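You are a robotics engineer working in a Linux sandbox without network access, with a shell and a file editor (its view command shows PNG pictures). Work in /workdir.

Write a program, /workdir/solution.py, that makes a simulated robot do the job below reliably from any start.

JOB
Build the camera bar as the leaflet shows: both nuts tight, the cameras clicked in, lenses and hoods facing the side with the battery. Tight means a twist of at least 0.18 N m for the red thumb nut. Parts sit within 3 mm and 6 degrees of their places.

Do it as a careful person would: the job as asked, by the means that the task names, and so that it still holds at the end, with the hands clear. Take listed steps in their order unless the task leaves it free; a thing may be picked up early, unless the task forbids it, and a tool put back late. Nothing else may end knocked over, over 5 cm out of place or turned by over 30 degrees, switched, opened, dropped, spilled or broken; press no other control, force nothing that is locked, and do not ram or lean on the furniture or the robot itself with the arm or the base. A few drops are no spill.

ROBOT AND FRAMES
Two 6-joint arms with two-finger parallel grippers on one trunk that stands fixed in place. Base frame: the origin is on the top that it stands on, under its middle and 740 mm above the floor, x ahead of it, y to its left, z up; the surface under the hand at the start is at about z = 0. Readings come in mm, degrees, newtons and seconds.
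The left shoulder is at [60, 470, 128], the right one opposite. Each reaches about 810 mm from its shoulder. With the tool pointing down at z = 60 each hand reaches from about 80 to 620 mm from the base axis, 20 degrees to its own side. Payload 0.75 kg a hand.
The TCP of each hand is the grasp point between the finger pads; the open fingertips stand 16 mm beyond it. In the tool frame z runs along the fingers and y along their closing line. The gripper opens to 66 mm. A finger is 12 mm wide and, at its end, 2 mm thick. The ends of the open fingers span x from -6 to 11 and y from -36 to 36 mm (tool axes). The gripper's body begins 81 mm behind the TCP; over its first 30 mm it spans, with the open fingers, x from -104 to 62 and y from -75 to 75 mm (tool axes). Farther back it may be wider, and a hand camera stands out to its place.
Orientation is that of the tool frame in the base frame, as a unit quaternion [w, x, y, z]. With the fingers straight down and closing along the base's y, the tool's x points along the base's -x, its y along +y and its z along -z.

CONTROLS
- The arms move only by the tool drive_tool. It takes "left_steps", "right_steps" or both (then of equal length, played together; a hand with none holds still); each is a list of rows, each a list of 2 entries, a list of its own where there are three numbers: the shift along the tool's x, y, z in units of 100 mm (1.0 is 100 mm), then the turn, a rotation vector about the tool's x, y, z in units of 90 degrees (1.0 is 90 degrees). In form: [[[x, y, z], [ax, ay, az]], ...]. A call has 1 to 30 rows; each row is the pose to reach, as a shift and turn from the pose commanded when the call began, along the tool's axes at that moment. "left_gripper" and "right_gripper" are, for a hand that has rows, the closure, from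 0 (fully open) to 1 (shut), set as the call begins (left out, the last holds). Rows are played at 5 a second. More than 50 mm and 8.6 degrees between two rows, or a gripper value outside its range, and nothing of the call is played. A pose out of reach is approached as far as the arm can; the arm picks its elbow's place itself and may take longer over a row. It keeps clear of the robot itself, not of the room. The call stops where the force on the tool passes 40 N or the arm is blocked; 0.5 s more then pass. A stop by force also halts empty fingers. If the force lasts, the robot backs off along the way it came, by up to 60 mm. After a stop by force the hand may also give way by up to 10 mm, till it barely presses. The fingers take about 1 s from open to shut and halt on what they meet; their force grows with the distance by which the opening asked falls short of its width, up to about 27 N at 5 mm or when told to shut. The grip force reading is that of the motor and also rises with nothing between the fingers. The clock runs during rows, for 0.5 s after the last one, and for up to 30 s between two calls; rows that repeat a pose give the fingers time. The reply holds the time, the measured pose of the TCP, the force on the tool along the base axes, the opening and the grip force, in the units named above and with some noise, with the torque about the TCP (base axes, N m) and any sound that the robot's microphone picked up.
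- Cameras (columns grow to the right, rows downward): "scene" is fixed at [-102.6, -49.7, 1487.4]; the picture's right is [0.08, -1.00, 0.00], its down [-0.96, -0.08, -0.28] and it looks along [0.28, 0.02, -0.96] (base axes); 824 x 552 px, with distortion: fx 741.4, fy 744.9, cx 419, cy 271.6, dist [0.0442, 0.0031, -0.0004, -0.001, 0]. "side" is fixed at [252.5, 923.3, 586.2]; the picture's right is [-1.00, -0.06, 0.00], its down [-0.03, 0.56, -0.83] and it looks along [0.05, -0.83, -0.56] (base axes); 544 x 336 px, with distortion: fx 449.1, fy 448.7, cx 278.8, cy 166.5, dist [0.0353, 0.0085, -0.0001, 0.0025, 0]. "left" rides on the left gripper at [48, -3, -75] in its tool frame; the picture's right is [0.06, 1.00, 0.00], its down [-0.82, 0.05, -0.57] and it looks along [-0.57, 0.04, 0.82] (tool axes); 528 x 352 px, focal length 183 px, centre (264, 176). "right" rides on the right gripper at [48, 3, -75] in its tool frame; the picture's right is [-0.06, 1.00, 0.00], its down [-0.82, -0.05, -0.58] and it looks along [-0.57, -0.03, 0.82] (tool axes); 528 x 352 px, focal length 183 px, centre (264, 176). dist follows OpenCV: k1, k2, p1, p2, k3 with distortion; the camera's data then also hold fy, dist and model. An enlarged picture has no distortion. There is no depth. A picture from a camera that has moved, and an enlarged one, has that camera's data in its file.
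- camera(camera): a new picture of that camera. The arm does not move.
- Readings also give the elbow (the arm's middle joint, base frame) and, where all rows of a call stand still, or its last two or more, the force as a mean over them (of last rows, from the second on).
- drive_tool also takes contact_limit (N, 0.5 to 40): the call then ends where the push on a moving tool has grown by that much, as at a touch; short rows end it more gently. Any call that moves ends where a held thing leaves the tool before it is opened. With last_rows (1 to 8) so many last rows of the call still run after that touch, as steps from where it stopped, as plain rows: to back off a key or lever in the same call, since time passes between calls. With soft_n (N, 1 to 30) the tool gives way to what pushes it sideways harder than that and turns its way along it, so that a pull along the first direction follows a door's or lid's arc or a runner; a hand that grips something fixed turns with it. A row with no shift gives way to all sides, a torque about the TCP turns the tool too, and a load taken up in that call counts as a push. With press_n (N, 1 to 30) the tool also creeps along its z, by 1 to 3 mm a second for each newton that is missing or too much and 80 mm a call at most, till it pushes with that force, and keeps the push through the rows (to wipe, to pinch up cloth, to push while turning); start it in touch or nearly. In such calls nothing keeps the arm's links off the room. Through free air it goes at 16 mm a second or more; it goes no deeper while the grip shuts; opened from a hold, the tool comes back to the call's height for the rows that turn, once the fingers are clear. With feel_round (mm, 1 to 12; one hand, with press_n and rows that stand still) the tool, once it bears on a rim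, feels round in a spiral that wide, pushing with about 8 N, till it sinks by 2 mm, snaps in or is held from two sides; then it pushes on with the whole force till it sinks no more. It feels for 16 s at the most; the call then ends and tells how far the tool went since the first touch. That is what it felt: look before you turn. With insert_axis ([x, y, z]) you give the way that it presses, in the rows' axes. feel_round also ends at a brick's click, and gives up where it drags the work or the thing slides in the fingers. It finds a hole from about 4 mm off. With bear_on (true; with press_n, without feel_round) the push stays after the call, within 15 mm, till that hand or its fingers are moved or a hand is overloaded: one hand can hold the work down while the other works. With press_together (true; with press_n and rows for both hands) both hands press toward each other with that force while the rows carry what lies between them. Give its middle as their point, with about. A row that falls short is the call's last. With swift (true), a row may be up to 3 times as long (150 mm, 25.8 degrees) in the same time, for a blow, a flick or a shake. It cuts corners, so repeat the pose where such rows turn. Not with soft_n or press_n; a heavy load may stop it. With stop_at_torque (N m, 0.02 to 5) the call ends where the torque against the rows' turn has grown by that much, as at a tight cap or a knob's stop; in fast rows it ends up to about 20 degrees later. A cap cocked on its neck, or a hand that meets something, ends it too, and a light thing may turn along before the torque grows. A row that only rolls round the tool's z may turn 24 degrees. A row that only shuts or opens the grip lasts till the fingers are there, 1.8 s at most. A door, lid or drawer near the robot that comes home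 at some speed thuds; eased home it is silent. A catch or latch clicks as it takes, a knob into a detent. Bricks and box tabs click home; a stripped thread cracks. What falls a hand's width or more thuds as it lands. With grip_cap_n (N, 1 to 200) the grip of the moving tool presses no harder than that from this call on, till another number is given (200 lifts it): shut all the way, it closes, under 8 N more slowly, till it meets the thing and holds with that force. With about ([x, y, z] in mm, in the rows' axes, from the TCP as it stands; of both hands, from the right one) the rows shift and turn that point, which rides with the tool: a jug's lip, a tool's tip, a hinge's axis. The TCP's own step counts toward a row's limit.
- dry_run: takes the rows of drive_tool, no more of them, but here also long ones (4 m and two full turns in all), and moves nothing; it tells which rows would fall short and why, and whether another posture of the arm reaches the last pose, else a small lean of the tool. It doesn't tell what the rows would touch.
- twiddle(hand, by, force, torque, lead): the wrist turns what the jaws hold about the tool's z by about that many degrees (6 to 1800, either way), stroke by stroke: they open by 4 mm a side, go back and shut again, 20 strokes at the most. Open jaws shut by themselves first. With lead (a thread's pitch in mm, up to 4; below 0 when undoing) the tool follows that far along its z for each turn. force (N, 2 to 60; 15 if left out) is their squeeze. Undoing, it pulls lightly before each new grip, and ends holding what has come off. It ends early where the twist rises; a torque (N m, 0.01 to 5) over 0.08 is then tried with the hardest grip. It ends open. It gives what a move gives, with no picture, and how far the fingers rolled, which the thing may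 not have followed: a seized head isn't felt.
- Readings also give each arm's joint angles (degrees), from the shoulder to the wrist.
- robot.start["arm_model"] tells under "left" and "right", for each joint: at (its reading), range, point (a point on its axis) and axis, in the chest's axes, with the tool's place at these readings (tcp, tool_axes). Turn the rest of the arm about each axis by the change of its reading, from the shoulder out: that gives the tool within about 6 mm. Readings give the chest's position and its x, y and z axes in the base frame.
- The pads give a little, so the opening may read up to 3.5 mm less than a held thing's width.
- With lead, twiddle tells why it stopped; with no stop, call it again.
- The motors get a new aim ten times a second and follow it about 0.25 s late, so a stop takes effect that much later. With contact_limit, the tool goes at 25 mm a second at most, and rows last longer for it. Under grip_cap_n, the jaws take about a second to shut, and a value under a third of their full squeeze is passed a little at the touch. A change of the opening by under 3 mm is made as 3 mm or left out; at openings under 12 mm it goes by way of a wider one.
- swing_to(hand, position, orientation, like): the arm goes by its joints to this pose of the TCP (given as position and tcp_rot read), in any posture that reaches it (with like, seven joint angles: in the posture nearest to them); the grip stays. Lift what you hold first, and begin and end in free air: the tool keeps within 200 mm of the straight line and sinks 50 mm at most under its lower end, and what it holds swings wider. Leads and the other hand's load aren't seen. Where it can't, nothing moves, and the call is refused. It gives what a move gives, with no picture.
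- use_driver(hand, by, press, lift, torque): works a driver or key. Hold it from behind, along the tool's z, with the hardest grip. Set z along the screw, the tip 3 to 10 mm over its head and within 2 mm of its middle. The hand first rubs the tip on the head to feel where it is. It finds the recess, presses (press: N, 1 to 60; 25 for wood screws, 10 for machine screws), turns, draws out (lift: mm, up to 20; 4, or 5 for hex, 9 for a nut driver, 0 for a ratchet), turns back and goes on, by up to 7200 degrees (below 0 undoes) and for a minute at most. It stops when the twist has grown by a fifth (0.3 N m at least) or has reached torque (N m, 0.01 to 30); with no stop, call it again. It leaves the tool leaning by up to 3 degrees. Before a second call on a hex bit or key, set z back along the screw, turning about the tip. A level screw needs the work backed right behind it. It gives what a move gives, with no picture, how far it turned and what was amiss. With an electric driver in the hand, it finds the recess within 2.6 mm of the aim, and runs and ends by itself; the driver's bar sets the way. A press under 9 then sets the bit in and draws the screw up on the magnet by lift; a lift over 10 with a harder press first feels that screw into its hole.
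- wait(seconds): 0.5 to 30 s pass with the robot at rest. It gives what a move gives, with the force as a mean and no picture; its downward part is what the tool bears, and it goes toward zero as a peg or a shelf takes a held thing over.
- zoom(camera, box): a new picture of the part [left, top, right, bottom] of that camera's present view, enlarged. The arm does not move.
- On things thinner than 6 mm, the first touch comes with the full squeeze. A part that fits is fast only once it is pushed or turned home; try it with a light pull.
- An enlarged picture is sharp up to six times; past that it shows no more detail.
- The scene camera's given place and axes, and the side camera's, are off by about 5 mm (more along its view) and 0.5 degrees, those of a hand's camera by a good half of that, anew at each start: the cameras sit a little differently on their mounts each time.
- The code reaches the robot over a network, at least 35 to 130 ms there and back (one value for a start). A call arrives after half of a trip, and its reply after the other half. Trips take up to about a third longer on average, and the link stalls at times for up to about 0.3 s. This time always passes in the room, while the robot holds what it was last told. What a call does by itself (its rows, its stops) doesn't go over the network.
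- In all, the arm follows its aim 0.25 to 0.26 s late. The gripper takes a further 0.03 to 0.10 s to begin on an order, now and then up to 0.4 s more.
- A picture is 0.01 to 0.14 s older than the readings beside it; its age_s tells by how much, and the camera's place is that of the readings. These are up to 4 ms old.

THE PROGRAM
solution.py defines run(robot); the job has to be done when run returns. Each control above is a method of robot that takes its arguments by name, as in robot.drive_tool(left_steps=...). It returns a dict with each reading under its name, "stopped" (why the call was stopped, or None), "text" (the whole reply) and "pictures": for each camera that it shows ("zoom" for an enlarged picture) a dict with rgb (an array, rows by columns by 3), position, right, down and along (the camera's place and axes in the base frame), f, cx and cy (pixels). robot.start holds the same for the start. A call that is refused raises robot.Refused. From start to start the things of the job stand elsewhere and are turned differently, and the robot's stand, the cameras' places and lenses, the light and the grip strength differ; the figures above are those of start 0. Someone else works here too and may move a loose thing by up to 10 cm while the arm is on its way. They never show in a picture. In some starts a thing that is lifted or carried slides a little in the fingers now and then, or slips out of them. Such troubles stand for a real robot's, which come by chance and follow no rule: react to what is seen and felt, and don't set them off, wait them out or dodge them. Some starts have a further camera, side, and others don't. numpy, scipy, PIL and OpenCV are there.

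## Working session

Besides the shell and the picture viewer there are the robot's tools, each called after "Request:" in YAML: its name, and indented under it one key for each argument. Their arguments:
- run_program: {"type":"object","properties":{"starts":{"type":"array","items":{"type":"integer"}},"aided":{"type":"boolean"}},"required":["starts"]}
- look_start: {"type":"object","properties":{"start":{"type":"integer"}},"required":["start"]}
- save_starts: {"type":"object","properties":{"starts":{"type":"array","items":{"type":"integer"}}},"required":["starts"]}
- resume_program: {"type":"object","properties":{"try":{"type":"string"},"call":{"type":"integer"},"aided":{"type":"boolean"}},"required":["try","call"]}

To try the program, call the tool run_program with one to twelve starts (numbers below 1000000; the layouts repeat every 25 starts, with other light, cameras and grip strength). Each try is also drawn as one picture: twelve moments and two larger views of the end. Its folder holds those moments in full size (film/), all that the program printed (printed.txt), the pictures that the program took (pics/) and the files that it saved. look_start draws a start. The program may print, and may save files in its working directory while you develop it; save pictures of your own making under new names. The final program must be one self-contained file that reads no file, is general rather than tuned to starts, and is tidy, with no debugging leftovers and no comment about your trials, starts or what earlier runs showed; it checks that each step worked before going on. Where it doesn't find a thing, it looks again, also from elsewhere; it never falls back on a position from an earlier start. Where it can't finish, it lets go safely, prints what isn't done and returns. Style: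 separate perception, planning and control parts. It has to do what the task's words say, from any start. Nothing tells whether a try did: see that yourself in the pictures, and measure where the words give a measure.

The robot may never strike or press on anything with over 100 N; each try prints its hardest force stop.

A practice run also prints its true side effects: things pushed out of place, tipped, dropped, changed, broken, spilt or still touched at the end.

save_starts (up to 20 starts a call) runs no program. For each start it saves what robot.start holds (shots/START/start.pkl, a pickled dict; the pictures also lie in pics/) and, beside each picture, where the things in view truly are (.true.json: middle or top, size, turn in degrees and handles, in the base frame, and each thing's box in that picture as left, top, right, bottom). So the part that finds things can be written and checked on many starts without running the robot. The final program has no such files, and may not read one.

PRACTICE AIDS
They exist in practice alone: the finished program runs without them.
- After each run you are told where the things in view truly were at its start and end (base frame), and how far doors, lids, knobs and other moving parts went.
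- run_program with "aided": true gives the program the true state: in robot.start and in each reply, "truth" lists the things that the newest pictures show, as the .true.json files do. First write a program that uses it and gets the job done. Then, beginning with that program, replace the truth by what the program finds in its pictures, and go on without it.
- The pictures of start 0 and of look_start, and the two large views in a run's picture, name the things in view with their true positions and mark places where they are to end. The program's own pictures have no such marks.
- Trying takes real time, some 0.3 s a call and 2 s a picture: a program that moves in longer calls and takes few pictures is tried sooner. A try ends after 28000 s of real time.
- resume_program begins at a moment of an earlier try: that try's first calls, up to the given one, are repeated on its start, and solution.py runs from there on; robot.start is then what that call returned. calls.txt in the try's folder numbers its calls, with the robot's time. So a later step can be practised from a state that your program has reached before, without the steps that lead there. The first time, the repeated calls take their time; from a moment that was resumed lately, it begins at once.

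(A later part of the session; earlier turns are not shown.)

```bash
cd /workdir; cat src/c_vision.py; cat src/f_world.py
```

```text
# ======================================================================================
# PERCEPTION: pictures and the edges in them
# ======================================================================================

class View:
    """One picture without distortion, with the camera's pose as it is read and as it is believed."""

    def __init__(self, picture):
        rgb = np.ascontiguousarray(picture["rgb"])
        self.focal = np.array([picture["f"], picture.get("fy", picture["f"])], float)
        self.centre = np.array([picture["cx"], picture["cy"]], float) - 0.5
        if np.any(picture.get("dist", 0)):
            matrix = np.array([[self.focal[0], 0, self.centre[0]], [0, self.focal[1], self.centre[1]], [0, 0, 1]])
            rgb = cv2.undistort(rgb, matrix, np.array(picture["dist"], float))
        self.image = cv2.GaussianBlur(rgb.astype(np.float32), (0, 0), 0.6)
        self.size = np.array(rgb.shape[1::-1])
        axes = np.column_stack([picture["right"], picture["down"], picture["along"]])
        self.read = frame(Rotation.from_matrix(axes).as_matrix(), picture["position"])
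        self.pose, self.blockers, self.camera, self.joints, self.tool = self.read, [], None, None, None

    def around(self, point, radius, pixel):
        """The part of the picture within a radius of a point, scaled so that a pixel is that many mm there."""
        middle, depth = self.project(point)
        scale = min(depth / self.focal[0] / pixel, 1.5)
        part, half = copy.copy(self), int(radius * self.focal[0] * scale / depth)
        low = np.maximum(middle * scale - half, 0).round()
        part.size = np.maximum(np.minimum(middle * scale + half, self.size * scale) - low, 8).astype(int)
        part.focal, part.centre = self.focal * scale, self.centre * scale - low
        matrix = np.column_stack([np.eye(2) * scale, -low])
        part.image = cv2.warpAffine(self.image, matrix, tuple(part.size), borderMode=cv2.BORDER_REPLICATE)
        return part

    def silhouette(self, shape, pose, grow=0):
        """The mask of the pixels that a shape covers, grown or shrunk by some pixels."""
        mask = np.zeros(self.size[::-1], np.uint8)
        for corners in shape.corners:
            pixels, depth = self.project(apply(pose, corners))
            if depth.min() > 5:
                cv2.fillConvexPoly(mask, cv2.convexHull(np.clip(pixels, -2e4, 2e4).round().astype(np.int32)), 1)
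        disc = cv2.getStructuringElement(cv2.MORPH_ELLIPSE, (2 * abs(grow) + 1,) * 2)
        return (cv2.dilate if grow > 0 else cv2.erode)(mask, disc) > 0

    def project(self, points):
        local = apply(inverse(self.pose), points)
        depth = np.maximum(local[..., 2:], 1e-3)
        return local[..., :2] / depth * self.focal + self.centre, local[..., 2]

    def inside(self, pixels, margin=0):
        return np.all((pixels >= margin) & (pixels <= self.size - 1 - margin), axis=-1)

    def rays(self, pixels):
        flat = (np.asarray(pixels, float) - self.centre) / self.focal
        return np.concatenate([flat, np.ones_like(flat[..., :1])], axis=-1) @ self.pose[:3, :3].T

    def on_level(self, pixels, z):
        """Where the pixels' rays meet the level z."""
        rays, eye = self.rays(pixels), self.pose[:3, 3]
        return eye + rays * ((z - eye[2]) / rays[..., 2:])

    def hidden(self, points, others):
        """Which points are behind one of the (shape, pose) pairs or behind the view's own blockers."""
        hidden = np.zeros(len(points), bool)
        for shape, pose in itertools.chain(others, self.blockers):
            back = inverse(pose)
            hidden |= shape.hides(apply(back, self.pose[:3, 3]), apply(back, points))
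        return hidden

    def sample(self, pixels, image=None):
        pixels = np.asarray(pixels, np.float32)
        flat = pixels.reshape(-1, 2)
        padded = np.resize(flat, ((len(flat) // 1024 + 1) * 1024, 2)).reshape(-1, 1024, 2)
        image = self.image if image is None else image
        values = cv2.remap(image, padded, None, cv2.INTER_LINEAR, borderMode=cv2.BORDER_REPLICATE)
        return values.reshape((-1,) + image.shape[2:])[:len(flat)].reshape(pixels.shape[:-1] + image.shape[2:])


class Contour:
    """Short pieces of the edges that a view shows of a shape at a pose."""

    def __init__(self, view, shape, pose, others=(), spacing=11.0):
        table = shape.edges
        ends = [view.project(apply(pose, table[:, k:k + 3])) for k in (0, 3)]
        near = np.maximum(np.minimum(ends[0][1], ends[1][1]), 25.0)
        length = np.linalg.norm(table[:, 3:6] - table[:, :3], axis=1)
        span = np.minimum(np.linalg.norm(ends[1][0] - ends[0][0], axis=1), 2 * length * view.focal[0] / near)
        counts = np.clip(np.round(span / spacing), 1, 80).astype(int)
        index = np.repeat(np.arange(len(table)), counts)
        share = (np.concatenate([np.arange(n) for n in counts]) + 0.5) / counts[index]
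        self.index, self.share = index, share
        eye = apply(inverse(pose), view.pose[:3, 3])
        points, outward, weight = self.locate(table, eye)
        step = (table[index, 3:6] - table[index, :3]) / counts[index, None] * 0.4
        pixels, depth = view.project(apply(pose, points))
        keep = (weight > 0) & (depth > 20) & view.inside(pixels, 3)
        for offset in (-1, 1):
            probe = (points + 0.35 * outward + offset * step)[keep]
            keep[keep] = ~(shape.hides(eye, probe) | view.hidden(apply(pose, probe), others))
        half = (view.project(apply(pose, points + step))[0] - view.project(apply(pose, points - step))[0]) / 2
        size = np.linalg.norm(half, axis=1)
        keep &= size > 0.3
        self.index, self.share, self.points = index[keep], share[keep], points[keep]
        self.pixels, self.half = pixels[keep], half[keep]
        self.normal = unit(self.half[:, ::-1] * (1, -1))
        self.weight = weight[keep] * np.minimum(size[keep] / (0.4 * spacing), 1.0)
        self.offsets = self.strengths = None

    def locate(self, table, eye):
        """The pieces' middles as the eye sees them, the way out of the shape there, and their weights."""
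        row = table[self.index]
        along = unit(row[:, 3:6] - row[:, :3])
        axis = row[:, :3] + self.share[:, None] * (row[:, 3:6] - row[:, :3])
        n1, n2, radius = row[:, 6:9], row[:, 9:12], row[:, 12]
        sight = eye - axis
        rod = ~n1.any(axis=1)
        seen1, seen2 = (n1 * sight).sum(1) > radius, (n2 * sight).sum(1) > radius
        across = sight - along * (sight * along).sum(1, keepdims=True)
        side = unit(np.cross(along, across))
        side *= np.where(rod, np.where(np.arange(len(row)) % 2, 1, -1), np.sign((side * (n1 + n2)).sum(1)))[:, None]
        lean = np.clip(radius / np.maximum(np.linalg.norm(across, axis=1), 1e-6), 0, 0.9)[:, None]
        tangent = side * np.sqrt(1 - lean ** 2) + unit(across) * lean
        crease = (seen1 & seen2) | ((radius == 0) & ~rod)
        outward = np.where(crease[:, None], unit(n1 + n2), tangent)
        weight = row[:, 13] * (rod | seen1 | seen2) / np.where(crease, 1 + radius ** 2, 1)
        return axis + radius[:, None] * outward, outward, weight

    def search(self, view, reach, keep=3):
        """Finds the few strongest steps of colour across each piece, within reach pixels."""
        steps = np.arange(-reach - 1.5, reach + 1.6, 0.75)
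        lines = self.pixels[:, None] + np.linspace(-1, 1, 5)[:, None] * self.half[:, None]
        profile = view.sample(lines[:, :, None] + steps[:, None] * self.normal[:, None, None]).mean(axis=1)
        change = profile[:, 2:] - profile[:, :-2]
        grey = change.mean(axis=2, keepdims=True)
        slope = np.sqrt(grey[..., 0] ** 2 + 1.5 * ((change - grey) ** 2).sum(axis=2))
        before, here, after = slope[:, :-2], slope[:, 1:-1], slope[:, 2:]
        where = steps[2:-2] + 0.75 * 0.5 * (before - after) / np.minimum(before - 2 * here + after, -1e-6)
        contrast = here / (np.sqrt(profile[:, 2:-2].mean(axis=2) + 10.0) * 0.9)
        strength = np.where((here > before) & (here >= after), contrast ** 2 / (1 + contrast ** 2), 0.0)
        best = np.argsort(-strength, axis=1)[:, :keep]
        self.strengths = np.take_along_axis(strength, best, 1)
        self.offsets = np.where(self.strengths > 0, np.take_along_axis(where, best, 1), 1e3)
        return self

    def match(self, view, pose, blur):
        """How far each piece lies from its step in pixels, and how sure that match is (0 to 1)."""
        moved = ((view.project(apply(pose, self.points))[0] - self.pixels) * self.normal).sum(1)
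        apart = self.offsets - moved[:, None]
        odds = self.strengths * np.exp(-0.5 * (apart / blur) ** 2)
        total = odds.sum(1)
        return (odds * apart).sum(1) / (total + 1e-12), total / (total + 0.12)

    def rows(self, view, pose, pivot):
        """How the pieces move across their edges, in pixels, with a twist of the shape about the pivot."""
        world = apply(pose, self.points)
        local = apply(inverse(view.pose), world)
        scaled = self.normal * view.focal / local[:, 2:]
        gradient = np.column_stack([scaled, -(scaled * local[:, :2]).sum(1) / local[:, 2]]) @ view.pose[:3, :3].T
        return np.hstack([gradient, np.radians(np.cross(world - pivot, gradient))])


class EdgeMap:
    """How strong an edge of each of eight directions is near each pixel of an image."""

    def __init__(self, image, slack):
        image = cv2.GaussianBlur(image, (0, 0), 0.3 + 0.15 * slack)
        grey = image.mean(axis=2, keepdims=True)
        channels = np.concatenate([grey, 1.2 * (image - grey)], axis=2)
        scale = (1.0 + 0.15 * slack) / (np.sqrt(grey + 10.0) * 0.9 * 8 / 1.5)
        gx, gy = (cv2.Sobel(channels, cv2.CV_32F, *order) * scale for order in ((1, 0), (0, 1)))
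        xx, xy, yy = (cv2.GaussianBlur((a * b).sum(axis=2), (0, 0), 0.8) for a, b in ((gx, gx), (gx, gy), (gy, gy)))
        disc = cv2.getStructuringElement(cv2.MORPH_ELLIPSE, (2 * int(slack) + 1,) * 2)
        layers = []
        for angle in np.arange(8) * np.pi / 8:
            c, s = np.cos(angle), np.sin(angle)
            across, along = c * c * xx + 2 * c * s * xy + s * s * yy, s * s * xx - 2 * c * s * xy + c * c * yy
            energy = np.maximum(across - 4 * along, 0)
            layer = cv2.GaussianBlur(cv2.dilate(energy / (0.6 + energy), disc), (0, 0), 0.3 + 0.4 * slack)
            layers.append(layer - 0.5 * cv2.blur(layer, (8 * int(slack) + 9,) * 2))
        self.layers = np.pad(np.stack(layers).astype(np.float32), ((0, 0), (1, 1), (1, 1)))

    def score(self, pixels, normals, weights):
        """The mean response of pieces at pixels (placings, pieces, 2) with these normals and weights."""
        layer = np.round(np.arctan2(normals[..., 1], normals[..., 0]) * 8 / np.pi).astype(int) % 8
        u = np.clip(np.round(pixels[..., 0]).astype(int) + 1, 0, self.layers.shape[2] - 1)
        v = np.clip(np.round(pixels[..., 1]).astype(int) + 1, 0, self.layers.shape[1] - 1)
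        return self.layers[layer, v, u] @ weights / weights.sum()


def likely_poses(view, shape, pose, covariance, others=(), count=6, slack=3):
    """Tries many poses drawn from the covariance of a twist and returns the few that suit the edges best."""
    contour = Contour(view, shape, pose, others)
    if len(contour.points) < 5:
        return [pose]
    random = np.random.default_rng(0)
    chosen = random.permutation(len(contour.points))[:140]
    values, vectors = np.linalg.eigh(covariance)
    draws = random.standard_normal((12000, 6)) * 1.3
    twists = draws @ (vectors * np.sqrt(np.maximum(values, 0))).T
    spins = Rotation.from_rotvec(twists[:, 3:], degrees=True).as_matrix()
    world = (contour.points[chosen] @ pose[:3, :3].T) @ spins.transpose(0, 2, 1) + (pose[:3, 3] + twists[:, :3])[:, None]
    pixels = view.project(world)[0]
    scores = EdgeMap(view.image, slack).score(pixels, contour.normal[chosen], contour.weight[chosen])
    found = []
    for k in np.argsort(-scores)[:400]:
        if all(np.abs(pixels[k] - pixels[j]).mean() > 0.7 * slack for j in found):
            found.append(k)
            if len(found) == count:
                break
    return [nudged(pose, twists[k]) for k in found]


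class Fit:
    """The pose near a guess at which a shape's edges lie best on those in some views.

    score is the share of the edges that is found, seen their length in pieces, merit what speaks for the pose
    against other ways to lie, and information the inverse covariance of its twist from the pictures alone.
    """

    def __init__(self, views, shape, guess, doubt, others=(), reaches=(6, 4, 3, 2), start=None):
        self.pose, prior = guess if start is None else start, np.linalg.inv(doubt)
        for reach in reaches:
            contours = [(view, Contour(view, shape, self.pose, others).search(view, reach)) for view in views]
            for blur in reach * np.array([0.6, 0.45, 0.35, 0.3]):
                self.information, pull = np.eye(6) * 1e-6, -prior @ twist_between(guess, self.pose)
                for view, contour in contours:
                    apart, sure = contour.match(view, self.pose, blur)
                    rows = contour.rows(view, self.pose, self.pose[:3, 3])
                    weighted = rows.T * (sure * contour.weight / blur ** 2)
                    self.information, pull = self.information + weighted @ rows, pull + weighted @ apart
                self.pose = nudged(self.pose, np.linalg.solve(self.information + prior, pull))
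        self.seen = sum(contour.weight.sum() for _, contour in contours)
        self.score = sum(c.match(view, self.pose, 0.7)[1] @ c.weight for view, c in contours) / (self.seen + 2.0)
        self.doubt, self.merit = np.linalg.inv(self.information + prior), self.seen * (self.score - 0.45)

    @classmethod
    def anywhere(cls, view, shape, guess, doubt, others=(), count=6):
        """The best fit within the whole of the doubt, which may be many pixels wide."""
        starts = [guess] + likely_poses(view, shape, guess, doubt, others, count)
        return max((cls([view], shape, guess, doubt, others, (5, 3, 2), start) for start in starts),
                   key=lambda fit: fit.score)

    @classmethod
    def closely(cls, views, shape, guess, doubt, others=()):
        """The best fit in a wide view, the first one, refined with closer views."""
        rough = cls.anywhere(views[0], shape, guess, doubt, others)
        return cls(views, shape, guess, doubt, others, start=rough.pose)


class Lie:
    """How a loose thing lies in some views: the fit of its shape, and whether that is flat on its level or askew."""

    FLAT = np.diag([4.0, 4.0, 0.6, 0.25, 0.25, 4.0]) ** 2
    ASKEW = np.diag([4.0, 4.0, 6.0, 10.0, 10.0, 6.0]) ** 2

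    def __init__(self, views, kind, guess, flat, others):
        self.views, self.kind, self.others, self.flat = views, kind, others, flat
        self.fit = Fit.closely(views, kind.shape, guess, self.FLAT if flat else self.ASKEW / 4, others)

    def reconsider(self, level):
        """Tries all ways in which the thing could lie there, and takes one that suits clearly better."""
        base = np.r_[apply(self.fit.pose, self.kind.middle)[:2], level]
        for flat, doubt in ((True, self.FLAT), (False, self.ASKEW)):
            starts = self.likely_ways(base, flat)[:14]
            rough = [Fit(self.views[:1], self.kind.shape, start, doubt, self.others, (7, 5, 3, 2)) for start in starts]
            fits = [Fit(self.views, self.kind.shape, starts[k], doubt, self.others, start=rough[k].pose)
                    for k in np.argsort([-fit.merit for fit in rough])[:5]]
            best = max(fits, key=lambda fit: fit.merit, default=self.fit)
            log("  reconsidered", flat, self.fit.score, self.fit.merit, best.score, best.merit, best.pose[2, :3])  # DEV
            if best.merit > self.fit.merit + 1.5 + 0.02 * best.seen:
                self.fit, self.flat = best, flat
        if self.kind in ENDS:
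            end, length = ENDS[self.kind]
            fits = [Fit(self.views, self.kind.shape, pose, self.FLAT / 4, self.others)
                    for pose in (self.fit.pose, self.fit.pose @ shift(z=length) @ turn(0, 180))]
            ends = [Fit(self.views, end, fit.pose, self.FLAT / 25, (), (4, 2)) for fit in fits]
            merits = [fit.seen * (fit.score - 0.27) for fit in ends]
            log("  ends", fits[0].score, fits[1].score, *merits)  # DEV
            if fits[1].score > fits[0].score - 0.15 and merits[1] > merits[0] + 0.5:
                self.fit = fits[1]

    def likely_ways(self, base, flat):
        """For each way to lie and each half turn, the pose near a point that suits the wide view best, in their order."""
        view, kind, random = self.views[0], self.kind, np.random.default_rng(0)
        edges, reach = EdgeMap(view.image, 3), min(10 + kind.size.max() / 7, 28)
        slides = np.array(list(itertools.product(*[np.arange(-reach, reach, 2.5)] * 2, (0,) if flat else (0, 12))))
        leans = [np.eye(4)] + [turn(axis, angle) for axis in (0, 1) for angle in (-22, 22, 45) if not flat]
        found = []
        for rest, lean, yaws in itertools.product(kind.rests, leans, np.arange(0, 360, 10).reshape(2, -1)):
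            tried = []
            for spin in (turn(2, yaw) @ lean @ LYING[rest] for yaw in yaws):
                pose = shift(*base + kind.height(spin) / 2 * Z) @ spin @ shift(*-kind.middle)
                contour = Contour(view, kind.shape, pose, self.others)
                some = random.permutation(len(contour.points))[:50]
                if len(some) > 5:
                    pixels = view.project(apply(pose, contour.points[some]) + slides[:, None])[0]
                    scores = edges.score(pixels, contour.normal[some], contour.weight[some])
                    tried.append((scores.max(), shift(*slides[scores.argmax()]) @ pose))
            found += sorted(tried, key=lambda entry: -entry[0])[:1]
        return [pose for _, pose in sorted(found, key=lambda entry: -entry[0])]


def tints(image):
    """Redness, blueness and lightness on a logarithmic scale."""
    red, green, blue = np.moveaxis(np.log(image + 4.0), -1, 0)
    return np.stack([red - green, blue - green, (red + green + blue) / 3], axis=-1)


def shows(view, kind, fit):
    """Whether a fit is good enough to be a thing of its kind; a knurled nut may be told by its colour instead."""
    if kind is not NUT or fit.score > 0.62:
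        return fit.score > 0.5
    redness, body = tints(view.image)[..., 0], view.silhouette(kind.shape, fit.pose, -2)
    for shape, pose in view.blockers:
        body &= ~view.silhouette(shape, pose)
    log("   red", (redness[body] > np.percentile(redness, 20) + 0.3).mean() if body.any() else None)  # DEV
    return fit.score > 0.2 and body.any() and (redness[body] > np.percentile(redness, 20) + 0.3).mean() > 0.7


def spots_in_view(kind, pose, view, others=()):
    """The pixels of those of a kind's spots that face the camera with nothing in their way."""
    points, normals = apply(pose, kind.spots[:, 0] + kind.spots[:, 1]), kind.spots[:, 1] @ pose[:3, :3].T
    pixels, depth = view.project(points)
    facing = (unit(view.pose[:3, 3] - points) * normals).sum(axis=1) > 0.3
    return pixels[facing & (depth > 0) & view.inside(pixels, 3) & ~view.hidden(points, others)]


def spot_votes(kind, pose, view, others=()):
    """For each lookalike, 1 if the view shows its spots, -1 if it shows the plain body there, else 0."""
    votes = np.zeros(len(kind.lookalikes))
    body = view.silhouette(kind.shape, pose, -1)
    if not len(kind.spots) or not body.any():
        return votes
    hue = np.r_[COLOURS[kind.colour][:2], 0.0]
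    tone = (tints(cv2.GaussianBlur(view.image, (0, 0), 1.5)) @ (unit(hue) / 0.22 if hue.any() else Z / 0.9)).astype(np.float32)
    seen = [view.sample(pixels, tone) if len(pixels) > 1 else np.zeros(0)
            for pixels in (spots_in_view(kind, pose @ alike, view, others) for alike in kind.lookalikes)]
    for k, tones in enumerate(seen):
        if len(tones):
            plain = np.percentile(tone[body], 70) if hue.any() else np.concatenate(seen).max()
            votes[k] = 1 if np.median(tones) < plain - 1 else -1
            log("   spots", kind.name, k, plain - tones)  # DEV
    return votes


def wall_votes(kind, pose, view):
    """For each lookalike of a hood, 1 if the view shows its back wall, -1 if it shows the background there, else 0."""
    redness, free = tints(cv2.GaussianBlur(view.image, (0, 0), 1.0))[..., 0], np.ones(view.size[::-1], bool)
    for shape, at in view.blockers:
        free &= ~view.silhouette(shape, at, 2)
    inner, outer = ([view.silhouette(kind.shape, pose @ alike, grow) for alike in kind.lookalikes] for grow in (-3, 3))
    votes = np.zeros(2)
    for k in (0, 1):
        wall, roof = inner[k] & ~outer[1 - k] & free, inner[0] & inner[1] & free
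        beside = (cv2.dilate(wall.astype(np.uint8), np.ones((41, 41))) > 0) & ~outer[0] & ~outer[1] & free
        if min(wall.sum(), roof.sum(), beside.sum()) > 400:
            own, body = (np.median(redness[part]) - np.median(redness[beside]) for part in (wall, roof))
            log("   wall", k, wall.sum(), own, body)  # DEV
            votes[k] = (body > 0.15) * (int(own > 0.7 * body) - int(own < 0.35 * body))
    return votes


def votes_in(view, kind, pose, others=()):
    """How well each of a kind's lookalikes suits a view."""
    return wall_votes(kind, pose, view) if kind is HOOD else spot_votes(kind, pose, view, others)


# ======================================================================================
# PLANNING: what stands where
# ======================================================================================

class Thing:
    """A thing that lies flat on a level, or askew if that is None.

    votes tell how well each of its kind's lookalikes suits what has been seen, and vetted that it has been made
    sure that a hand can still take it when its turn comes.
    """

    def __init__(self, kind, pose, level):
        self.kind, self.pose, self.level = kind, pose, level
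        self.votes, self.vetted = np.zeros(len(kind.lookalikes)), False

    @property
    def middle(self):
        return apply(self.pose, self.kind.middle)

    @property
    def options(self):
        """The lookalikes that it may still be."""
        return [k for k, votes in enumerate(self.votes) if votes > self.votes.max() - 1.0]

    @property
    def levelled(self):
        return self.pose if self.level is None else self.kind.levelled(self.pose, self.level)

    def vote(self, votes):
        """Takes in votes, and takes the thing to be turned as the best lookalike; tells that turn."""
        alikes, votes = self.kind.lookalikes, self.votes + votes
        best, votes = alikes[votes.argmax()], np.maximum(votes - votes.max(), -2.5)
        self.pose = self.pose @ best
        self.votes = np.array([votes[np.argmin([np.abs(best @ a - b).max() for b in alikes])] for a in alikes])
        return best


class World:
    """The things that have been found, the build's steps, and the room that the robot must keep out of.

    doubted holds things that were not there when a hand came, missed the place where one was last lost, and shunned
    the (hand, pose) pairs that led to mishaps. side and far tell how far to the right and ahead the room is free.
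    """

    TABLE = Boxes.between(((-400, -900, -100), (1100, 900, 0)))
    UNKNOWN = Boxes.between(((0, -400, 0), (700, 400, 120)), ((200, -600, 0), (700, 600, 120)))
    MAST = Boxes.between(((-52, -52, 0), (52, 52, 45)), ((-300, -32, 0), (32, 32, 900)))

    def __init__(self, kinematics):
        self.kinematics, self.steps = kinematics, leaflet_steps()
        self.clear()

    def clear(self):
        self.things, self.doubted, self.shunned, self.missed = [], [], [], None
        self.surveyed, self.side, self.far = False, 580.0, 660.0

    def of(self, *kinds):
        return [thing for thing in self.things if thing.kind in kinds]

    def add(self, kind, pose):
        """Notes a thing; as it stands on the table, the wall can only begin beyond it."""
        middle, flat = apply(pose, kind.middle), np.abs(pose[2, :3]).max() > 0.998
        self.things.append(Thing(kind, pose, 0.0 if kind in (FOOT, TRAY, LEAFLET) else self.level_at(middle) if flat else None))
        self.side = max(self.side, -middle[1] + 50)
        self.far = max(self.far, pose[0, 3] + 200 if kind is LEAFLET else middle[0] + 45)
        return self.things[-1]

    def lose(self, thing):
        self.things.remove(thing)
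        self.missed = thing.middle

    def forget(self, thing):
        self.lose(thing)
        self.doubted.append(thing)

    @property
    def foot(self):
        return self.of(FOOT)[0]

    @property
    def built(self):
        return [self.foot] + [step.thing for step in self.steps if step.thing]

    @property
    def next_step(self):
        return next((step for step in self.steps if not step.fast), None)

    def loose(self, *kinds):
        return [thing for thing in self.of(*kinds) if thing not in self.built]

    @staticmethod
    def move(things, pose):
        """Moves the first of some things to a pose, and the others with it."""
        change = pose @ np.linalg.inv(things[0].pose)
        for thing in things:
            thing.pose = change @ thing.pose

    @staticmethod
    def shape_of(things):
        """Some things as one shape, in the frame of the first."""
        shape = Shape()
        for thing in things:
            shape.add(thing.kind.shape, inverse(things[0].pose) @ thing.pose)
        return shape

    def place_of(self, step):
        """Where a step's part goes, given how the parts that carry it sit."""
        nominal = self.foot.pose @ step.place
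        if not step.carriers or not all(carrier.thing for carrier in step.carriers):
            return nominal
        places = [c.kind.alike(c.thing.pose, self.foot.pose @ c.place) @ inverse(c.place) @ step.place for c in step.carriers]
        if step.kind is RAIL:
            a, b = (apply(c.thing.pose, (0, 0, 126)) for c in step.carriers)
            return shift(*(a + b) / 2 - 26 * Z) @ turn(2, np.degrees(np.arctan2(*(b - a)[1::-1])))
        if step.kind is NUT:
            return frame(nominal[:3, :3], places[0][:3, 3])
        return places[0]

    def last_step(self, kind):
        return [step for step in self.steps if step.kind is kind][-1]

    def boxes_before(self, step):
        """The room that the parts will take which have yet to be built in before a step."""
        return [early.kind.boxes.at(self.foot.pose @ early.place) for early in self.steps[:self.steps.index(step)]
                if not early.thing]

    def gate_of(self, step):
        """The shift from a step's place to where the hand comes down."""
        return shift(*-step.gate * self.foot.pose[:3, 1])

    def level_at(self, point):
        """The height of what a thing would lie on at a point."""
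        for kind, half, level in ((FOOT, (122, 63), 14.0), (TRAY, (138, 143), TRAY_FLOOR)):
            if any((np.abs(apply(inverse(thing.pose), point)[:2]) < half).all() for thing in self.of(kind)):
                return level
        return 0.0

    def spots(self, step):
        """Poses all over that part of the table and the trays which the hands reach well."""
        points = itertools.product(range(90, 500, step), range(-440, 441, step))
        return np.array([shift(x, y, self.level_at((x, y, 0))) for x, y in points])

    def near(self, point, distance):
        return [thing for thing in self.things
                if np.linalg.norm(thing.middle - point) < distance + np.linalg.norm(thing.kind.size) / 2]

    def shapes_near(self, point, *without, within=150):
        """The (shape, pose) pairs that may hide what is at a point."""
        return [(thing.kind.shape, thing.pose) for thing in self.near(point, within) if thing not in without]

    def obstacles(self, *without):
        """The table first, the robot's mast, the room beyond the table, and the things."""
        wall = Boxes.between(((-400, -self.side - 200, 0), (1100, -self.side, 1200)), ((self.far, -900, 0), (1100, 900, 1200)))
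        return Boxes.join(self.TABLE, self.MAST, wall, *(() if self.surveyed else (self.UNKNOWN,)),
                          *(thing.kind.boxes.at(thing.pose) for thing in self.things if thing not in without))
```

```bash
cd /workdir; cat src/e_survey.py; cat src/n_skills.py; cat src/z_job.py
```

```text
# ======================================================================================
# PERCEPTION: finding things anywhere on the table
# ======================================================================================

def joined(tiles):
    """One picture from enlarged pictures of a camera that has not moved."""
    focal = tiles[0]["f"]
    corners = np.array([(np.array([(0, 0), tile["rgb"].shape[1::-1]]) - (tile["cx"], tile["cy"])) * focal / tile["f"]
                        for tile in tiles])
    low = corners[:, 0].min(axis=0)
    size = tuple(np.ceil(corners[:, 1].max(axis=0) - low).astype(int))
    total = np.zeros(size[::-1] + (4,), np.float32)
    for tile, corner in zip(tiles, corners[:, 0]):
        scale = focal / tile["f"]
        ramp = np.minimum.outer(*(np.minimum(np.arange(n), np.arange(n)[::-1]) for n in tile["rgb"].shape[:2]))
        layers = (np.dstack([tile["rgb"], np.ones(ramp.shape)]) * ramp[..., None]).astype(np.float32)
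        total += cv2.warpAffine(layers, np.column_stack([np.eye(2) * scale, corner - low + (scale - 1) / 2]), size)
    return dict(tiles[0], rgb=total[..., :3] / np.maximum(total[..., 3:], 1e-6), cx=-low[0], cy=-low[1])


def table_grid(step, z=0.0):
    """Points all over the table's top, or over it."""
    x, y = np.meshgrid(np.arange(-30, 730, step), np.arange(-660, 660, step), indexing="ij")
    return np.dstack([x, y, np.full(x.shape, z)])


class Plan:
    """What a view shows on one level, as if seen from straight above."""

    def __init__(self, view, step, z):
        self.points = table_grid(step, z)
        self.pixels, depth = view.project(self.points)
        self.known = view.inside(self.pixels) & (depth > 0)
        self.image = view.sample(self.pixels, cv2.GaussianBlur(view.image, (0, 0), 0.3 * step))


class Survey:
    """Finds things in one view by their outlines and colours; the wooden top tells what is grey in its light.

    With effort 0 it expects them to lie as usual, with 1 in any way and also on the foot, with 2 askew as well.
    """

    WOOD, DAYLIGHT = np.array([0.15, -0.44, 0.0]), np.array([-0.6, 0.8])
    ABOVE = View({"rgb": np.zeros((400, 400, 3)), "f": 1e4, "cx": 200, "cy": 200,
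                  "right": X, "down": -Y, "along": -Z, "position": (0, 0, 1e4)})

    def __init__(self, view, level_at, doubted=(), effort=0):
        self.view, self.level_at, self.doubted, self.effort = copy.copy(view), level_at, doubted, effort
        self.free = np.ones(view.size[::-1], np.float32)
        for shape, pose in view.blockers:
            self.free[view.silhouette(shape, pose, 2)] = 0
        plan = Plan(view, 10.0, 0.0)
        top = tints(plan.image[plan.known])
        top = top[top[:, 2] > 3.0]
        if len(top) < 50:
            raise Mishap("the table is not in view")
        self.grey = np.median(top[top[:, 1] < np.percentile(top[:, 1], 35)], axis=0) - self.WOOD

    def take(self, kind, pose):
        """Leaves what this thing covers out of further searches."""
        if kind is not TRAY:
            self.view.blockers = self.view.blockers + [(kind.shape, pose)]
        if kind is not TRAY and not (kind is FOOT and self.effort):
            self.free[self.view.silhouette(kind.shape, pose, 2)] = 0

    def likeness(self, image, kind):
        """How well each pixel has a kind's hue, and its lightness."""
        red, blue, spread, _ = COLOURS[kind.colour]
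        tint = tints(image) - self.grey
        off = tint[..., :2] - (red, blue)
        if red == 0:
            off -= np.clip(off @ self.DAYLIGHT, 0, 0.2)[..., None] * self.DAYLIGHT
        hue = np.exp(-0.5 * (off ** 2).sum(axis=-1) / spread ** 2)
        return hue.astype(np.float32), tint[..., 2].astype(np.float32)

    def candidates(self, kind, rest, count):
        """The poses at which the top of a kind that lies in some way suits the view best."""
        lying = kind.rests[rest]
        size = np.abs(lying[:3, :3]) @ kind.size
        outline = Contour(self.ABOVE, kind.shape, lying, spacing=np.clip(size[:2].max() / 10, 4, 14))
        points = apply(lying, outline.points)
        step, height = 2.0 if size.max() < 150 else 3.5, np.median(points[:, 2])
        plan = Plan(self.view, step, height + 2)
        layers = np.pad(EdgeMap(plan.image, 1).layers[:, 1:-1, 1:-1], ((0, 0), (70, 70), (70, 70)))
        hue, light = self.likeness(plan.image, kind)
        colour = 0.8 * hue + np.float32({"white": 0.25, "metal": 0.25, "dark": -0.1}.get(kind.colour, 0)) * light
        rows, columns = hue.shape
        offsets = np.indices((2 * int(np.hypot(*size[:2]) / 2 / step) + 9,) * 2).transpose(1, 2, 0)
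        offsets = (offsets - offsets.mean()) * step
        best, best_yaw = np.full(hue.shape, -1.0), np.zeros(hue.shape)
        period = 360 if kind is FOOT else 90 if abs(size[0] - size[1]) < 1 else 180
        for yaw in np.arange(0, period, np.clip(600 / size[:2].max(), 3, 15)):
            spin = turn(2, yaw)[:2, :2]
            normals = (outline.normal * (1, -1)) @ spin.T
            directions = np.round(np.arctan2(normals[:, 0], normals[:, 1]) * 8 / np.pi).astype(int) % 8
            total = np.zeros(hue.shape, np.float32)
            for (row, column), layer, weight in zip((points[:, :2] @ spin.T / step).round().astype(int) + 70,
                                                    directions, outline.weight / outline.weight.sum()):
                total += np.float32(weight) * layers[layer, row:row + rows, column:column + columns]
            outside = (np.abs(offsets @ spin) - size[:2] / 2).max(axis=-1)
            within, ring = outside < -1, (outside > 1) & (outside < 4 * step)
            kernel = (within / within.sum() - ring / ring.sum()).astype(np.float32)
            total += cv2.filter2D(colour, -1, kernel)
            best_yaw[total > best] = yaw
            best = np.maximum(best, total)
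        best = np.where(plan.known, (best + 0.3 * cv2.blur(hue, (9, 9))) * self.view.sample(plan.pixels, self.free), 0)
        found = []
        while len(found) < count and best.max() > 0.35:
            row, column = np.unravel_index(best.argmax(), best.shape)
            level = self.level_at(plan.points[row, column]) if kind in PARTS else 0.0
            x, y, _ = self.view.on_level(plan.pixels[row, column], level + height)
            found.append(kind.resting(rest, x, y, level, best_yaw[row, column]))
            cv2.circle(best, (int(column), int(row)), int(0.6 * size[:2].min() / step) + 5, 0.0, -1)
        return found

    def examine(self, kind, pose):
        """A mark for a kind near a pose (None if that place is hidden), and the pose that earns it."""
        scale = np.linalg.norm(kind.size)
        view = self.view.around(apply(pose, kind.middle), 0.6 * scale + 30, 0.45 + scale / 400)
        if self.effort < 2:
            fit = Fit([view], kind.shape, pose, np.diag([6, 6, 0.2, 0.05, 0.05, 6]) ** 2, reaches=(7, 4, 2.5))
        else:
            fit = Fit.anywhere(view, kind.shape, shift(z=5) @ pose, np.diag([7, 7, 4, 12, 12, 10]) ** 2, count=4)
        free = self.view.sample(self.view.project(view.on_level(np.indices(view.size).T, 0.0))[0], self.free) > 0.9
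        body = kind.shape if kind is not UPRIGHT else Shape().block((-10, -10, 99), (10, 10, 100))
        whole = view.silhouette(body, fit.pose, -1)
        ring = view.silhouette(body, fit.pose, 9) & ~view.silhouette(body, fit.pose, 2) & free
        if (whole & free).sum() <= 0.4 * whole.sum() or not ring.any():
            return None, pose
        hue, light = self.likeness(view.image, kind)
        stands_out = np.median(light[whole & free]) - np.median(light[ring]) - COLOURS[kind.colour][3]
        hue, hue_around = hue[whole & free].mean(), hue[ring].mean()
        mark = fit.score * min(hue / 0.45, 1) * np.clip(1 + 1.5 * stands_out, 0, 1) + 0.3 * (hue - hue_around)
        return mark + (0.2 if kind in (NUT, TRAY) else 0.12 if kind is UPRIGHT else 0.0), fit.pose

    def marked(self, kind, count, rests):
        """Marks and poses for a kind that lies in one of these ways, the best first."""
        marked = []
        for rest in rests:
            for pose in self.candidates(kind, rest, count + 5):
                middle = apply(pose, kind.middle)
                turned = shift(*middle) @ turn(2, 180) @ shift(*-middle) @ pose
                marked += [self.examine(kind, guess) for guess in ([pose, turned] if kind in (FOOT, HOOD) else [pose])]
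        marked = [(mark - 0.1 * self.letdowns(kind, pose), pose) for mark, pose in marked if mark is not None]
        return sorted(marked, key=lambda entry: -entry[0])

    def letdowns(self, kind, pose):
        """How often a thing of this kind was expected to lie in this way at this place, and did not."""
        return sum(thing.kind is kind and np.linalg.norm(thing.middle - apply(pose, kind.middle)) < 10
                   and thing.pose[2, :3] @ pose[2, :3] > 0.9 for thing in self.doubted)

    def find(self, wanted):
        """(kind, pose) pairs for up to so many things of each wanted kind; the clearest are taken first."""
        found, marked = [], {}
        for least, kind in itertools.product((0.92, 0.76 if self.effort < 2 else 0.7), wanted):
            missing = wanted[kind] - sum(other is kind for other, _ in found)
            if missing > 0 and kind not in marked:
                marked[kind] = self.marked(kind, missing, list(kind.rests)[:None if self.effort else kind.usual])
            for mark, pose in marked.get(kind, ()):
                if mark > least and missing > 0 and all(
                        kind.boxes.at(pose).clearance(other.boxes.at(at)) > -3 for other, at in found):
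                    found.append((kind, pose))
                    log("  found", kind.name, round(mark, 2), apply(pose, kind.middle), pose[2, :3].round())  # DEV
                    self.take(kind, pose)
                    missing -= 1
        return found

    def right_edge(self):
        """How far to the right the wooden top reaches at least, up to the wall; zero if the view does not tell."""
        plan = Plan(self.view, 4.0, 0.0)
        seen = plan.known & (self.view.sample(plan.pixels, self.free) > 0.9)
        wood = seen & (np.linalg.norm((tints(plan.image) - self.grey - self.WOOD)[..., :2], axis=-1) < 0.17)
        first = wood.argmax(axis=1)
        edges = -plan.points[0, first, 1]
        edges = edges[wood.any(axis=1) & seen[np.arange(len(first)), np.maximum(first - 3, 0)] & (edges > 550)]
        return np.percentile(edges, 25) if len(edges) > 25 else 0.0

    def leaflet(self):
        """The pose of the leaflet, which leans back and faces the robot; if unsure, as near as it could stand."""
        view = self.view.around(np.array([560.0, 0, 100]), 520, 2.8)
        fit = Fit.anywhere(view, LEAFLET.shape, shift(500), np.diag([50, 70, 4, 0.3, 0.5, 2]) ** 2, count=8)
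        log("  leaflet", fit.score, fit.pose[:3, 3])  # DEV
        if fit.score < 0.55:
            return shift(460)
        self.take(LEAFLET, fit.pose)
        return fit.pose


# ======================================================================================
# CONTROL: taking, carrying and fitting parts
# ======================================================================================

class Handler:
    """Brings a part into a hand in such a way that it can be built in.

    intent is the hand and pose last made for, and fumbles counts the mishaps since the last part was taken.
    """

    def __init__(self, world, mover, scout):
        self.world, self.mover, self.scout, self.arms = world, mover, scout, mover.arms
        self.intent, self.fumbles = None, 0

    def holder(self, thing):
        return next((arm for arm in self.arms.values() if arm.thing is thing), None)

    def plan(self, step, thing, near=None):
        arm = self.holder(thing)
        for awkward in (False, True):
            planner = GraspPlanner(self.world, thing, step, self.mover.parked_bodies(), arm and (arm.hand, arm.grasp), awkward)
            transfer = planner.plan(near)
            if transfer:
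                break
        log("  plan", thing.kind.name, thing.middle, describe(transfer))  # DEV
        if arm and not transfer:
            self.unload(arm)
            raise Mishap(f"the {thing.kind.name} could not be used as it was held")
        return transfer

    def clear_way(self, step):
        """Sets aside the parts of later steps that a hand still holds, or that would be hemmed in by then."""
        later = [thing for thing in self.world.loose(*PARTS) if thing.kind is not step.kind]
        for thing in sorted(later, key=lambda thing: not self.holder(thing)):
            vetted, thing.vetted, own = thing.vetted, True, self.world.last_step(thing.kind)
            if self.holder(thing) or not vetted and GraspPlanner(self.world, thing, own, self.mover.parked_bodies()).hemmed_in():
                self.set_aside(thing)

    def set_aside(self, thing):
        """Moves a part of a later step to a free spot, if that can be done; tells whether it has."""
        step = self.world.last_step(thing.kind)
        transfer = self.plan(step, thing)
        if transfer and transfer.start is not None:
            transfer = self.approach(step, thing, transfer)
            if self.pick(self.arms[transfer.hand], thing, transfer):
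                transfer = self.plan(step, thing)
        if transfer:
            self.set_down(self.arms[transfer.hand], transfer.end)
        return bool(transfer)

    def choose(self, step):
        """The part to be built in next, with its first carry: one that is held or badly seated, or else the easiest."""
        things, place = self.world.loose(step.kind), apply(self.world.place_of(step), step.kind.middle)
        things = ([thing for thing in things if self.holder(thing)]
                  or [thing for thing in things if np.linalg.norm(thing.middle - place) < 35] or things)
        plans = [(thing, self.plan(step, thing)) for thing in things]
        if any(transfer for _, transfer in plans):
            return min((plan for plan in plans if plan[1]), key=lambda plan: plan[1].cost)
        neighbours = [(np.linalg.norm(other.middle - point), other) for point in [place] + [thing.middle for thing in things]
                      for other in self.world.loose(*PARTS) if other.kind is not step.kind]
        for distance, other in sorted(neighbours, key=lambda entry: entry[0]):
            if distance < 150 and self.set_aside(other):
                break
        raise Mishap(f"no {step.kind.name} can be taken as things lie")

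    def fetch(self, step):
        """Tells the arm that holds a part for the step, and the pose at which it can let the part go."""
        thing, transfer = self.choose(step)
        for _ in range(8):
            slid = transfer.start is None
            if not slid:
                transfer = self.approach(step, thing, transfer)
                slid = self.pick(self.arms[transfer.hand], thing, transfer)
< truncated lines 264-387 >
...m.pose @ inverse(arm.grasp.pose)
            else:
                self.world.lose(arm.thing)
                arm.thing, arm.grasp = None, None
        elif arm.value("finger_force") > 5:
            arm.grip(arm.opening + 10)
        if arm.pose[2, 3] < 320:
            ways = [shift(z=36) @ arm.pose, arm.pose @ shift(z=-40)][::1 if arm.thing else -1]
            joints = arm.kinematics.solve(np.array(ways))
            router = self.mover.router(arm)
            good = (arm.kinematics.room(joints) > -2) & (router.clearance(joints) > min(router.clearance(arm.joints), 3.0) - 1)
            if good.any():
                arm.line(ways[good.argmax()], pace=9)
        arm.sync()

    def recover(self):
        """Takes the hands clear after a mishap; a part is put down after its second one, to be taken anew."""
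        if self.intent:
            self.world.shunned.append(self.intent)
        self.fumbles += 1
        for arm in self.arms.values():
            self.back_off(arm)
        for arm in self.arms.values():
            if arm.thing and self.fumbles % 2 == 0:
                self.unload(arm)


class Fitter:
    """Puts a held part in its place, and makes it fast there."""

    TIGHT, TIGHT_ENOUGH = 0.34, 0.27

    def __init__(self, world, scout, handler):
        self.world, self.scout, self.handler, self.mover = world, scout, handler, handler.mover

    def fit(self, arm, step, end):
        thing, clicks = arm.thing, arm.link.clicks
        self.handler.carry(arm, self.world.gate_of(step) @ end, step.depth + 10)
        checkpoint("over " + step.kind.name, (arm, step))  # DEV
        if step.gate:
            self.pass_gate(arm, step)
        self.insert(arm, step)
        if step.kind is CAMERA and arm.link.clicks == clicks:
            arm.press(16, 24, 30)
        clicked = step.kind is CAMERA and arm.link.clicks > clicks
        held = arm.pose
        self.handler.let_go(arm)
        if clicked:
            thing.pose, step.thing, step.fast = self.world.place_of(step), thing, True
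        self.lay_flat(arm, step.kind, held)
        if step.gate:
            self.handler.draw_back(arm, Station.CLEAR)
            self.handler.move(arm, self.world.gate_of(step) @ arm.pose, pace=6)
        else:
            self.handler.draw_back(arm, Station.CLEAR, 48, 62)
        if not clicked:
            self.check_seat(arm, step, thing)

    def pass_gate(self, arm, step):
        """Lines the hand up in front of the place, and takes it in slowly."""
        for _ in range(2):
            tool = shift(z=step.depth + 8) @ self.scout.take_aim(arm, step)
            arm.settle(self.world.gate_of(step) @ tool, -80 * Z)
        log("  gate", self.mover.router(arm).clearance(arm.kinematics.solve(np.array([tool, shift(z=-20) @ tool]))))  # DEV
        self.handler.move(arm, tool, pace=6)

    def lay_flat(self, arm, kind, held):
        """Nudges a part that was tipped forward in the hand at the pose held, so that it sinks into its pocket."""
        along, back = self.world.foot.pose[:3, :2].T
        if kind is RECORDER:
            self.handler.move(arm, shift(*-7 * back) @ held, held, pace=4, free=False)
        if kind is BATTERY:
            swung = nudged(held @ shift(z=-85), np.r_[0, 0, 0, 7.5 * along]) @ shift(z=85)
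            self.handler.move(arm, swung, pace=4, free=False)
            arm.grip(58.0)

    def check_seat(self, arm, step, thing):
        """Takes a part that has been let go for built in, if it sits as it should."""
        off = self.scout.find_at_place(arm, step, thing)
        aside, above = 2.2 if step.kind is HOOD else 3.5, 8.0 if step.kind is NUT else 4.5
        if np.hypot(*off[:2]) > aside or off[2] > step.proud + above or (np.abs(off[3:]) > 5.5).any():
            raise Mishap(f"the {step.kind.name} does not sit right")
        play = np.clip(off * (1, 1, 0, 0, 0, 1), -1.5, 1.5)
        thing.pose = thing.kind.alike(self.world.place_of(step), thing.pose) @ nudged(shift(z=step.proud), play)
        step.thing, step.fast = thing, not step.proud

    def make_fast(self, step):
        if step.kind is NUT:
            self.tighten(step)
        else:
            self.click_in(step)
        step.thing.pose, step.fast = shift(z=-step.proud) @ step.thing.pose, True

    def line_up(self, arm, step):
        """Holds the part over its place, in line with it; tells the tool's pose that seats it."""
        for _ in range(4):
            tool = self.scout.take_aim(arm, step)
            point = apply(inverse(arm.grasp.pose), (0, 0, 0))
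            miss = np.hypot(*(apply(tool, point) - apply(arm.pose, point))[:2])
            turned = gap_between(tool, arm.pose)[1]
            log("  line up", miss, turned)  # DEV
            if miss < 2.5 and turned < 2:
                break
            self.handler.move(arm, shift(z=step.depth + 10) @ tool)
        return tool

    def enter(self, arm, step):
        """Lowers the part till it goes in; where it lands on a rim instead, it is lifted and tried a little aside.

        Tells the tool's pose that seats the part.
        """
        for _ in range(3):
            tool, hole = self.line_up(arm, step), HoleSearch()
            point = apply(inverse(arm.grasp.pose), (0, 0, 0))
            for _ in range(7):
                aim = shift(*hole.likeliest()) @ tool
                self.handler.move(arm, shift(z=step.depth + 5) @ aim, pace=7)
                arm.settle(shift(z=step.depth + 4.5) @ aim, point)
                for deep in (4, 7):
                    self.handler.move(arm, shift(z=step.depth - deep) @ aim, pace=4, free=False)
                    landed = apply(arm.pose, point) - apply(tool, point)
                    log("  landed", hole.likeliest(), landed - step.depth * Z, arm.force)  # DEV
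                    if landed[2] < step.depth - 3:
                        return shift(*landed[:2]) @ tool
                hole.rule_out(landed[:2])
            self.handler.move(arm, shift(z=step.depth + 10) @ tool, pace=7)
        raise Mishap(f"the {step.kind.name} does not go in")

    def insert(self, arm, step):
        """Lowers the part into its place, square with the foot; a cradle or hood that binds drops once it is let go."""
        seat = self.enter(arm, step) @ inverse(arm.grasp.pose)
        if step.snug:
            seat = self.world.place_of(step) @ shift(y=-step.snug) @ step.entry
            height = min(step.depth - 4, (arm.pose @ inverse(arm.grasp.pose) - seat)[2, 3] - 1)
            self.handler.move(arm, shift(z=height) @ seat @ arm.grasp.pose, pace=4, free=False)
        if step.kind in (CRADLE, CAMERA, HOOD):
            seat = frame(step.kind.alike(self.world.foot.pose @ step.place, seat)[:3, :3], seat[:3, 3])
        self.handler.move(arm, shift(z={NUT: 4, BATTERY: 0}.get(step.kind, -4)) @ seat @ arm.grasp.pose, pace=5, free=False)
        if step.kind is not NUT and self.way_left(arm, step) > 4.5:
            arm.press(12)
            if self.way_left(arm, step) > (0.8 * step.depth if step.kind in (CRADLE, HOOD) else 4.5):
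                raise Mishap(f"the {step.kind.name} does not go down")

    def way_left(self, arm, step):
        """How far the held part is seen to be above where it is to be let go."""
        miss = twist_between(self.scout.take_aim(arm, step) @ inverse(arm.grasp.pose), arm.thing.pose)
        log("  down", miss, arm.force)  # DEV
        return miss[2] - step.proud

    def click_in(self, step):
        """Presses a camera home with the tips of the shut fingers."""
        camera = step.thing
        holds = [shift(z=CAMERA.size[2]) @ turn(2, yaw) @ turn(1, 180 + lean) @ shift(z=-16)
                 for lean in (0, 10, 20, 30) for yaw in range(0, 360, 30)]
        tools = camera.pose @ np.array(holds)
        for arm in self.mover.nearest_first(camera.middle):
            router = Router(arm.kinematics, gripper_boxes(0.0), self.world.obstacles(camera))
            joints = arm.kinematics.solve(np.array([shift(z=40) @ tools, shift(z=-5) @ tools]))
            good = np.flatnonzero(((arm.kinematics.room(joints) > 4) & (router.clearance(joints) > 4)).all(axis=0))
            if len(good) and self.mover.go(arm, joints[0, good[0]], 40.0):
                self.scout.find_build(self.scout.site_views(arm, step))
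                clicks, tool = arm.link.clicks, camera.pose @ holds[good[0]]
                self.handler.move(arm, shift(z=15) @ tool, opening=0.0)
                self.handler.move(arm, tool, pace=5, free=False)
                arm.press(18, 26, 30)
                self.handler.draw_back(arm, 30)
                if arm.link.clicks > clicks:
                    return
        raise Mishap("the camera does not click in")

    def plan_stroke(self, step, opening):
        """The arm that is to turn a nut, and the joint angles along its stroke."""
        place, plans = shift(*step.thing.pose[:2, 3], self.world.place_of(step)[2, 3]), []
        for arm in self.mover.nearest_first(place[:3, 3]):
            obstacles = Boxes.join(self.world.obstacles(step.thing), self.mover.parked_bodies()[arm.hand])
            plans.append((arm, nut_stroke(Router(arm.kinematics, gripper_boxes(opening), obstacles), place)))
        return max(plans, key=lambda plan: min(len(plan[1]), 24))

    def tighten(self, step):
        """Runs a nut down its stud, stroke by stroke, and pulls it tight; a leaning hand runs it with a lighter grip."""
        opening = 36.0
        arm, stroke = self.plan_stroke(step, opening)
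        log("  stroke", arm.hand, len(stroke), stroke[0] if len(stroke) else None)  # DEV
        if len(stroke) < 4 or not self.mover.go(
                arm, arm.kinematics.solve(arm.kinematics.forward(stroke[0]) @ shift(z=-30)), opening):
            raise Mishap("there is no way to the nut")
        before = self.world.place_of(step)
        self.scout.find_build(self.scout.site_views(arm, step))
        tools = shift(*(self.world.place_of(step) - before)[:3, 3]) @ arm.kinematics.forward(stroke)
        stroke, force = arm.kinematics.solve(tools), 200.0 if tilt_between(tools[0, :3, 2], -Z) < 5 else 13.0
        square = int(np.abs(stroke[:-3, 5] + 10).argmin())
        self.handler.move(arm, tools[0], pace=7)
        for _ in range(400 // len(stroke)):
            self.grip_nut(arm, stroke[0], force)
            snug = arm.follow([stroke[1:] - stroke[0] + arm.joints], 48.0, free=False, stop_at_torque=0.12)
            log("  turned", arm.value("width"), twist_between(tools[0] @ shift(*PINCH), arm.pose @ shift(*PINCH)), snug)  # DEV
            self.wind_back(arm, stroke[square if snug else 0, 5], opening)
            if snug:
                self.grip_nut(arm, stroke[square])
                if self.pull_tight(arm):
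                    arm.grip(opening)
                    self.handler.move(arm, arm.pose @ shift(z=-30))
                    return
                self.wind_back(arm, stroke[0, 5], opening)
        raise Mishap("the nut does not get tight")

    @staticmethod
    def grip_nut(arm, joints, force=200.0):
        arm.settle(arm.kinematics.forward(joints), PINCH, 1.0, 1.8, 3)
        arm.rest()
        if abs(arm.grip(0.0, force) - 24.5) > 4:
            raise Mishap("the fingers did not shut on the nut")

    @staticmethod
    def wind_back(arm, roll, opening):
        """Opens the fingers and rolls them back to an angle of the last joint."""
        arm.grip(opening)
        arm.sync()
        if arm.follow([np.r_[arm.joints[:5], roll]], 60.0):
            raise Mishap("the hand met something beside the nut")

    def pull_tight(self, arm):
        """Rolls the hand on in small steps, till the twist is ample or the fingers slip; tells whether it was enough."""
        twists = [0.0]
        while len(twists) < 17 and np.mean(twists[-2:]) < self.TIGHT:
            arm.play([arm.aim @ turn(2, 3)] * 3)
            twists.append(-arm.pose[:3, 2] @ arm.value("ft_torque"))
        log("  twists", np.array(twists))  # DEV
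        return np.mean(twists[-2:]) > self.TIGHT or np.convolve(twists, np.ones(3) / 3).max() > self.TIGHT_ENOUGH


# ======================================================================================
# THE JOB
# ======================================================================================

class Job:
    """Works through the leaflet."""

    TRIES = 9

    def __init__(self, robot):
        self.link = Link(robot)
        calibration = Calibration(robot.start)
        self.world = World(calibration.kinematics)
        self.arms = {hand: Arm(hand, self.link, calibration) for hand in HANDS}
        self.mover = Mover(self.world, self.arms)
        self.scout = Scout(self.world, calibration, Eyes(self.link, calibration, self.arms), self.mover)
        self.handler = Handler(self.world, self.mover, self.scout)
        self.fitter = Fitter(self.world, self.scout, self.handler)

    def build(self):
        self.persist(self.look_round)
        while self.world.next_step:
            self.persist(self.take_step)
        self.persist(self.scout.clear_view)

    def look_round(self):
        self.scout.calibrate()
        self.scout.search([TRAY] + PARTS)

    def take_step(self):
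        step = self.world.next_step
        checkpoint(step.kind.name)  # DEV
        self.handler.clear_way(step)
        if step.thing is None:
            arm, end = self.handler.fetch(step)
            self.fitter.fit(arm, step, end)
        if not step.fast:
            self.fitter.make_fast(step)

    def persist(self, action):
        """Tries an action till it works, with the hands drawn back and a fresh look after each mishap."""
        for attempt in range(self.TRIES):
            try:
                if attempt:
                    self.recover()
                action()
                self.world.shunned.clear()
                return
            except (Mishap, ValueError) as mishap:
                print(f"Trying again: {mishap}.")
                log("MISHAP", mishap, _tb.format_exc() if isinstance(mishap, ValueError) else "")  # DEV
        raise Failure("no try has worked")

    def recover(self):
        self.handler.recover()
        if self.world.surveyed:
            self.scout.search(PARTS)

    def give_up(self, reason):
        """Puts down what the hands hold, draws them clear and tells what is left to do."""
        left = [step.kind.name for step in self.world.steps if not step.fast]
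        print(f"Stopped: {reason}. Not built in: {', '.join(left) or 'nothing'}.")
        log("NOT DONE", reason, _tb.format_exc()[-900:])  # DEV
        for arm in sorted(self.arms.values(), key=lambda arm: arm.thing is not None):
            with contextlib.suppress(Mishap):
                self.handler.back_off(arm)
                if arm.thing:
                    self.handler.unload(arm)
                self.mover.park(arm)


def run(robot):
    job = Job(robot)
    job = dev_begin(job)  # DEV
    try:
        job.build()
    except Exception as trouble:
        job.give_up(trouble)
```

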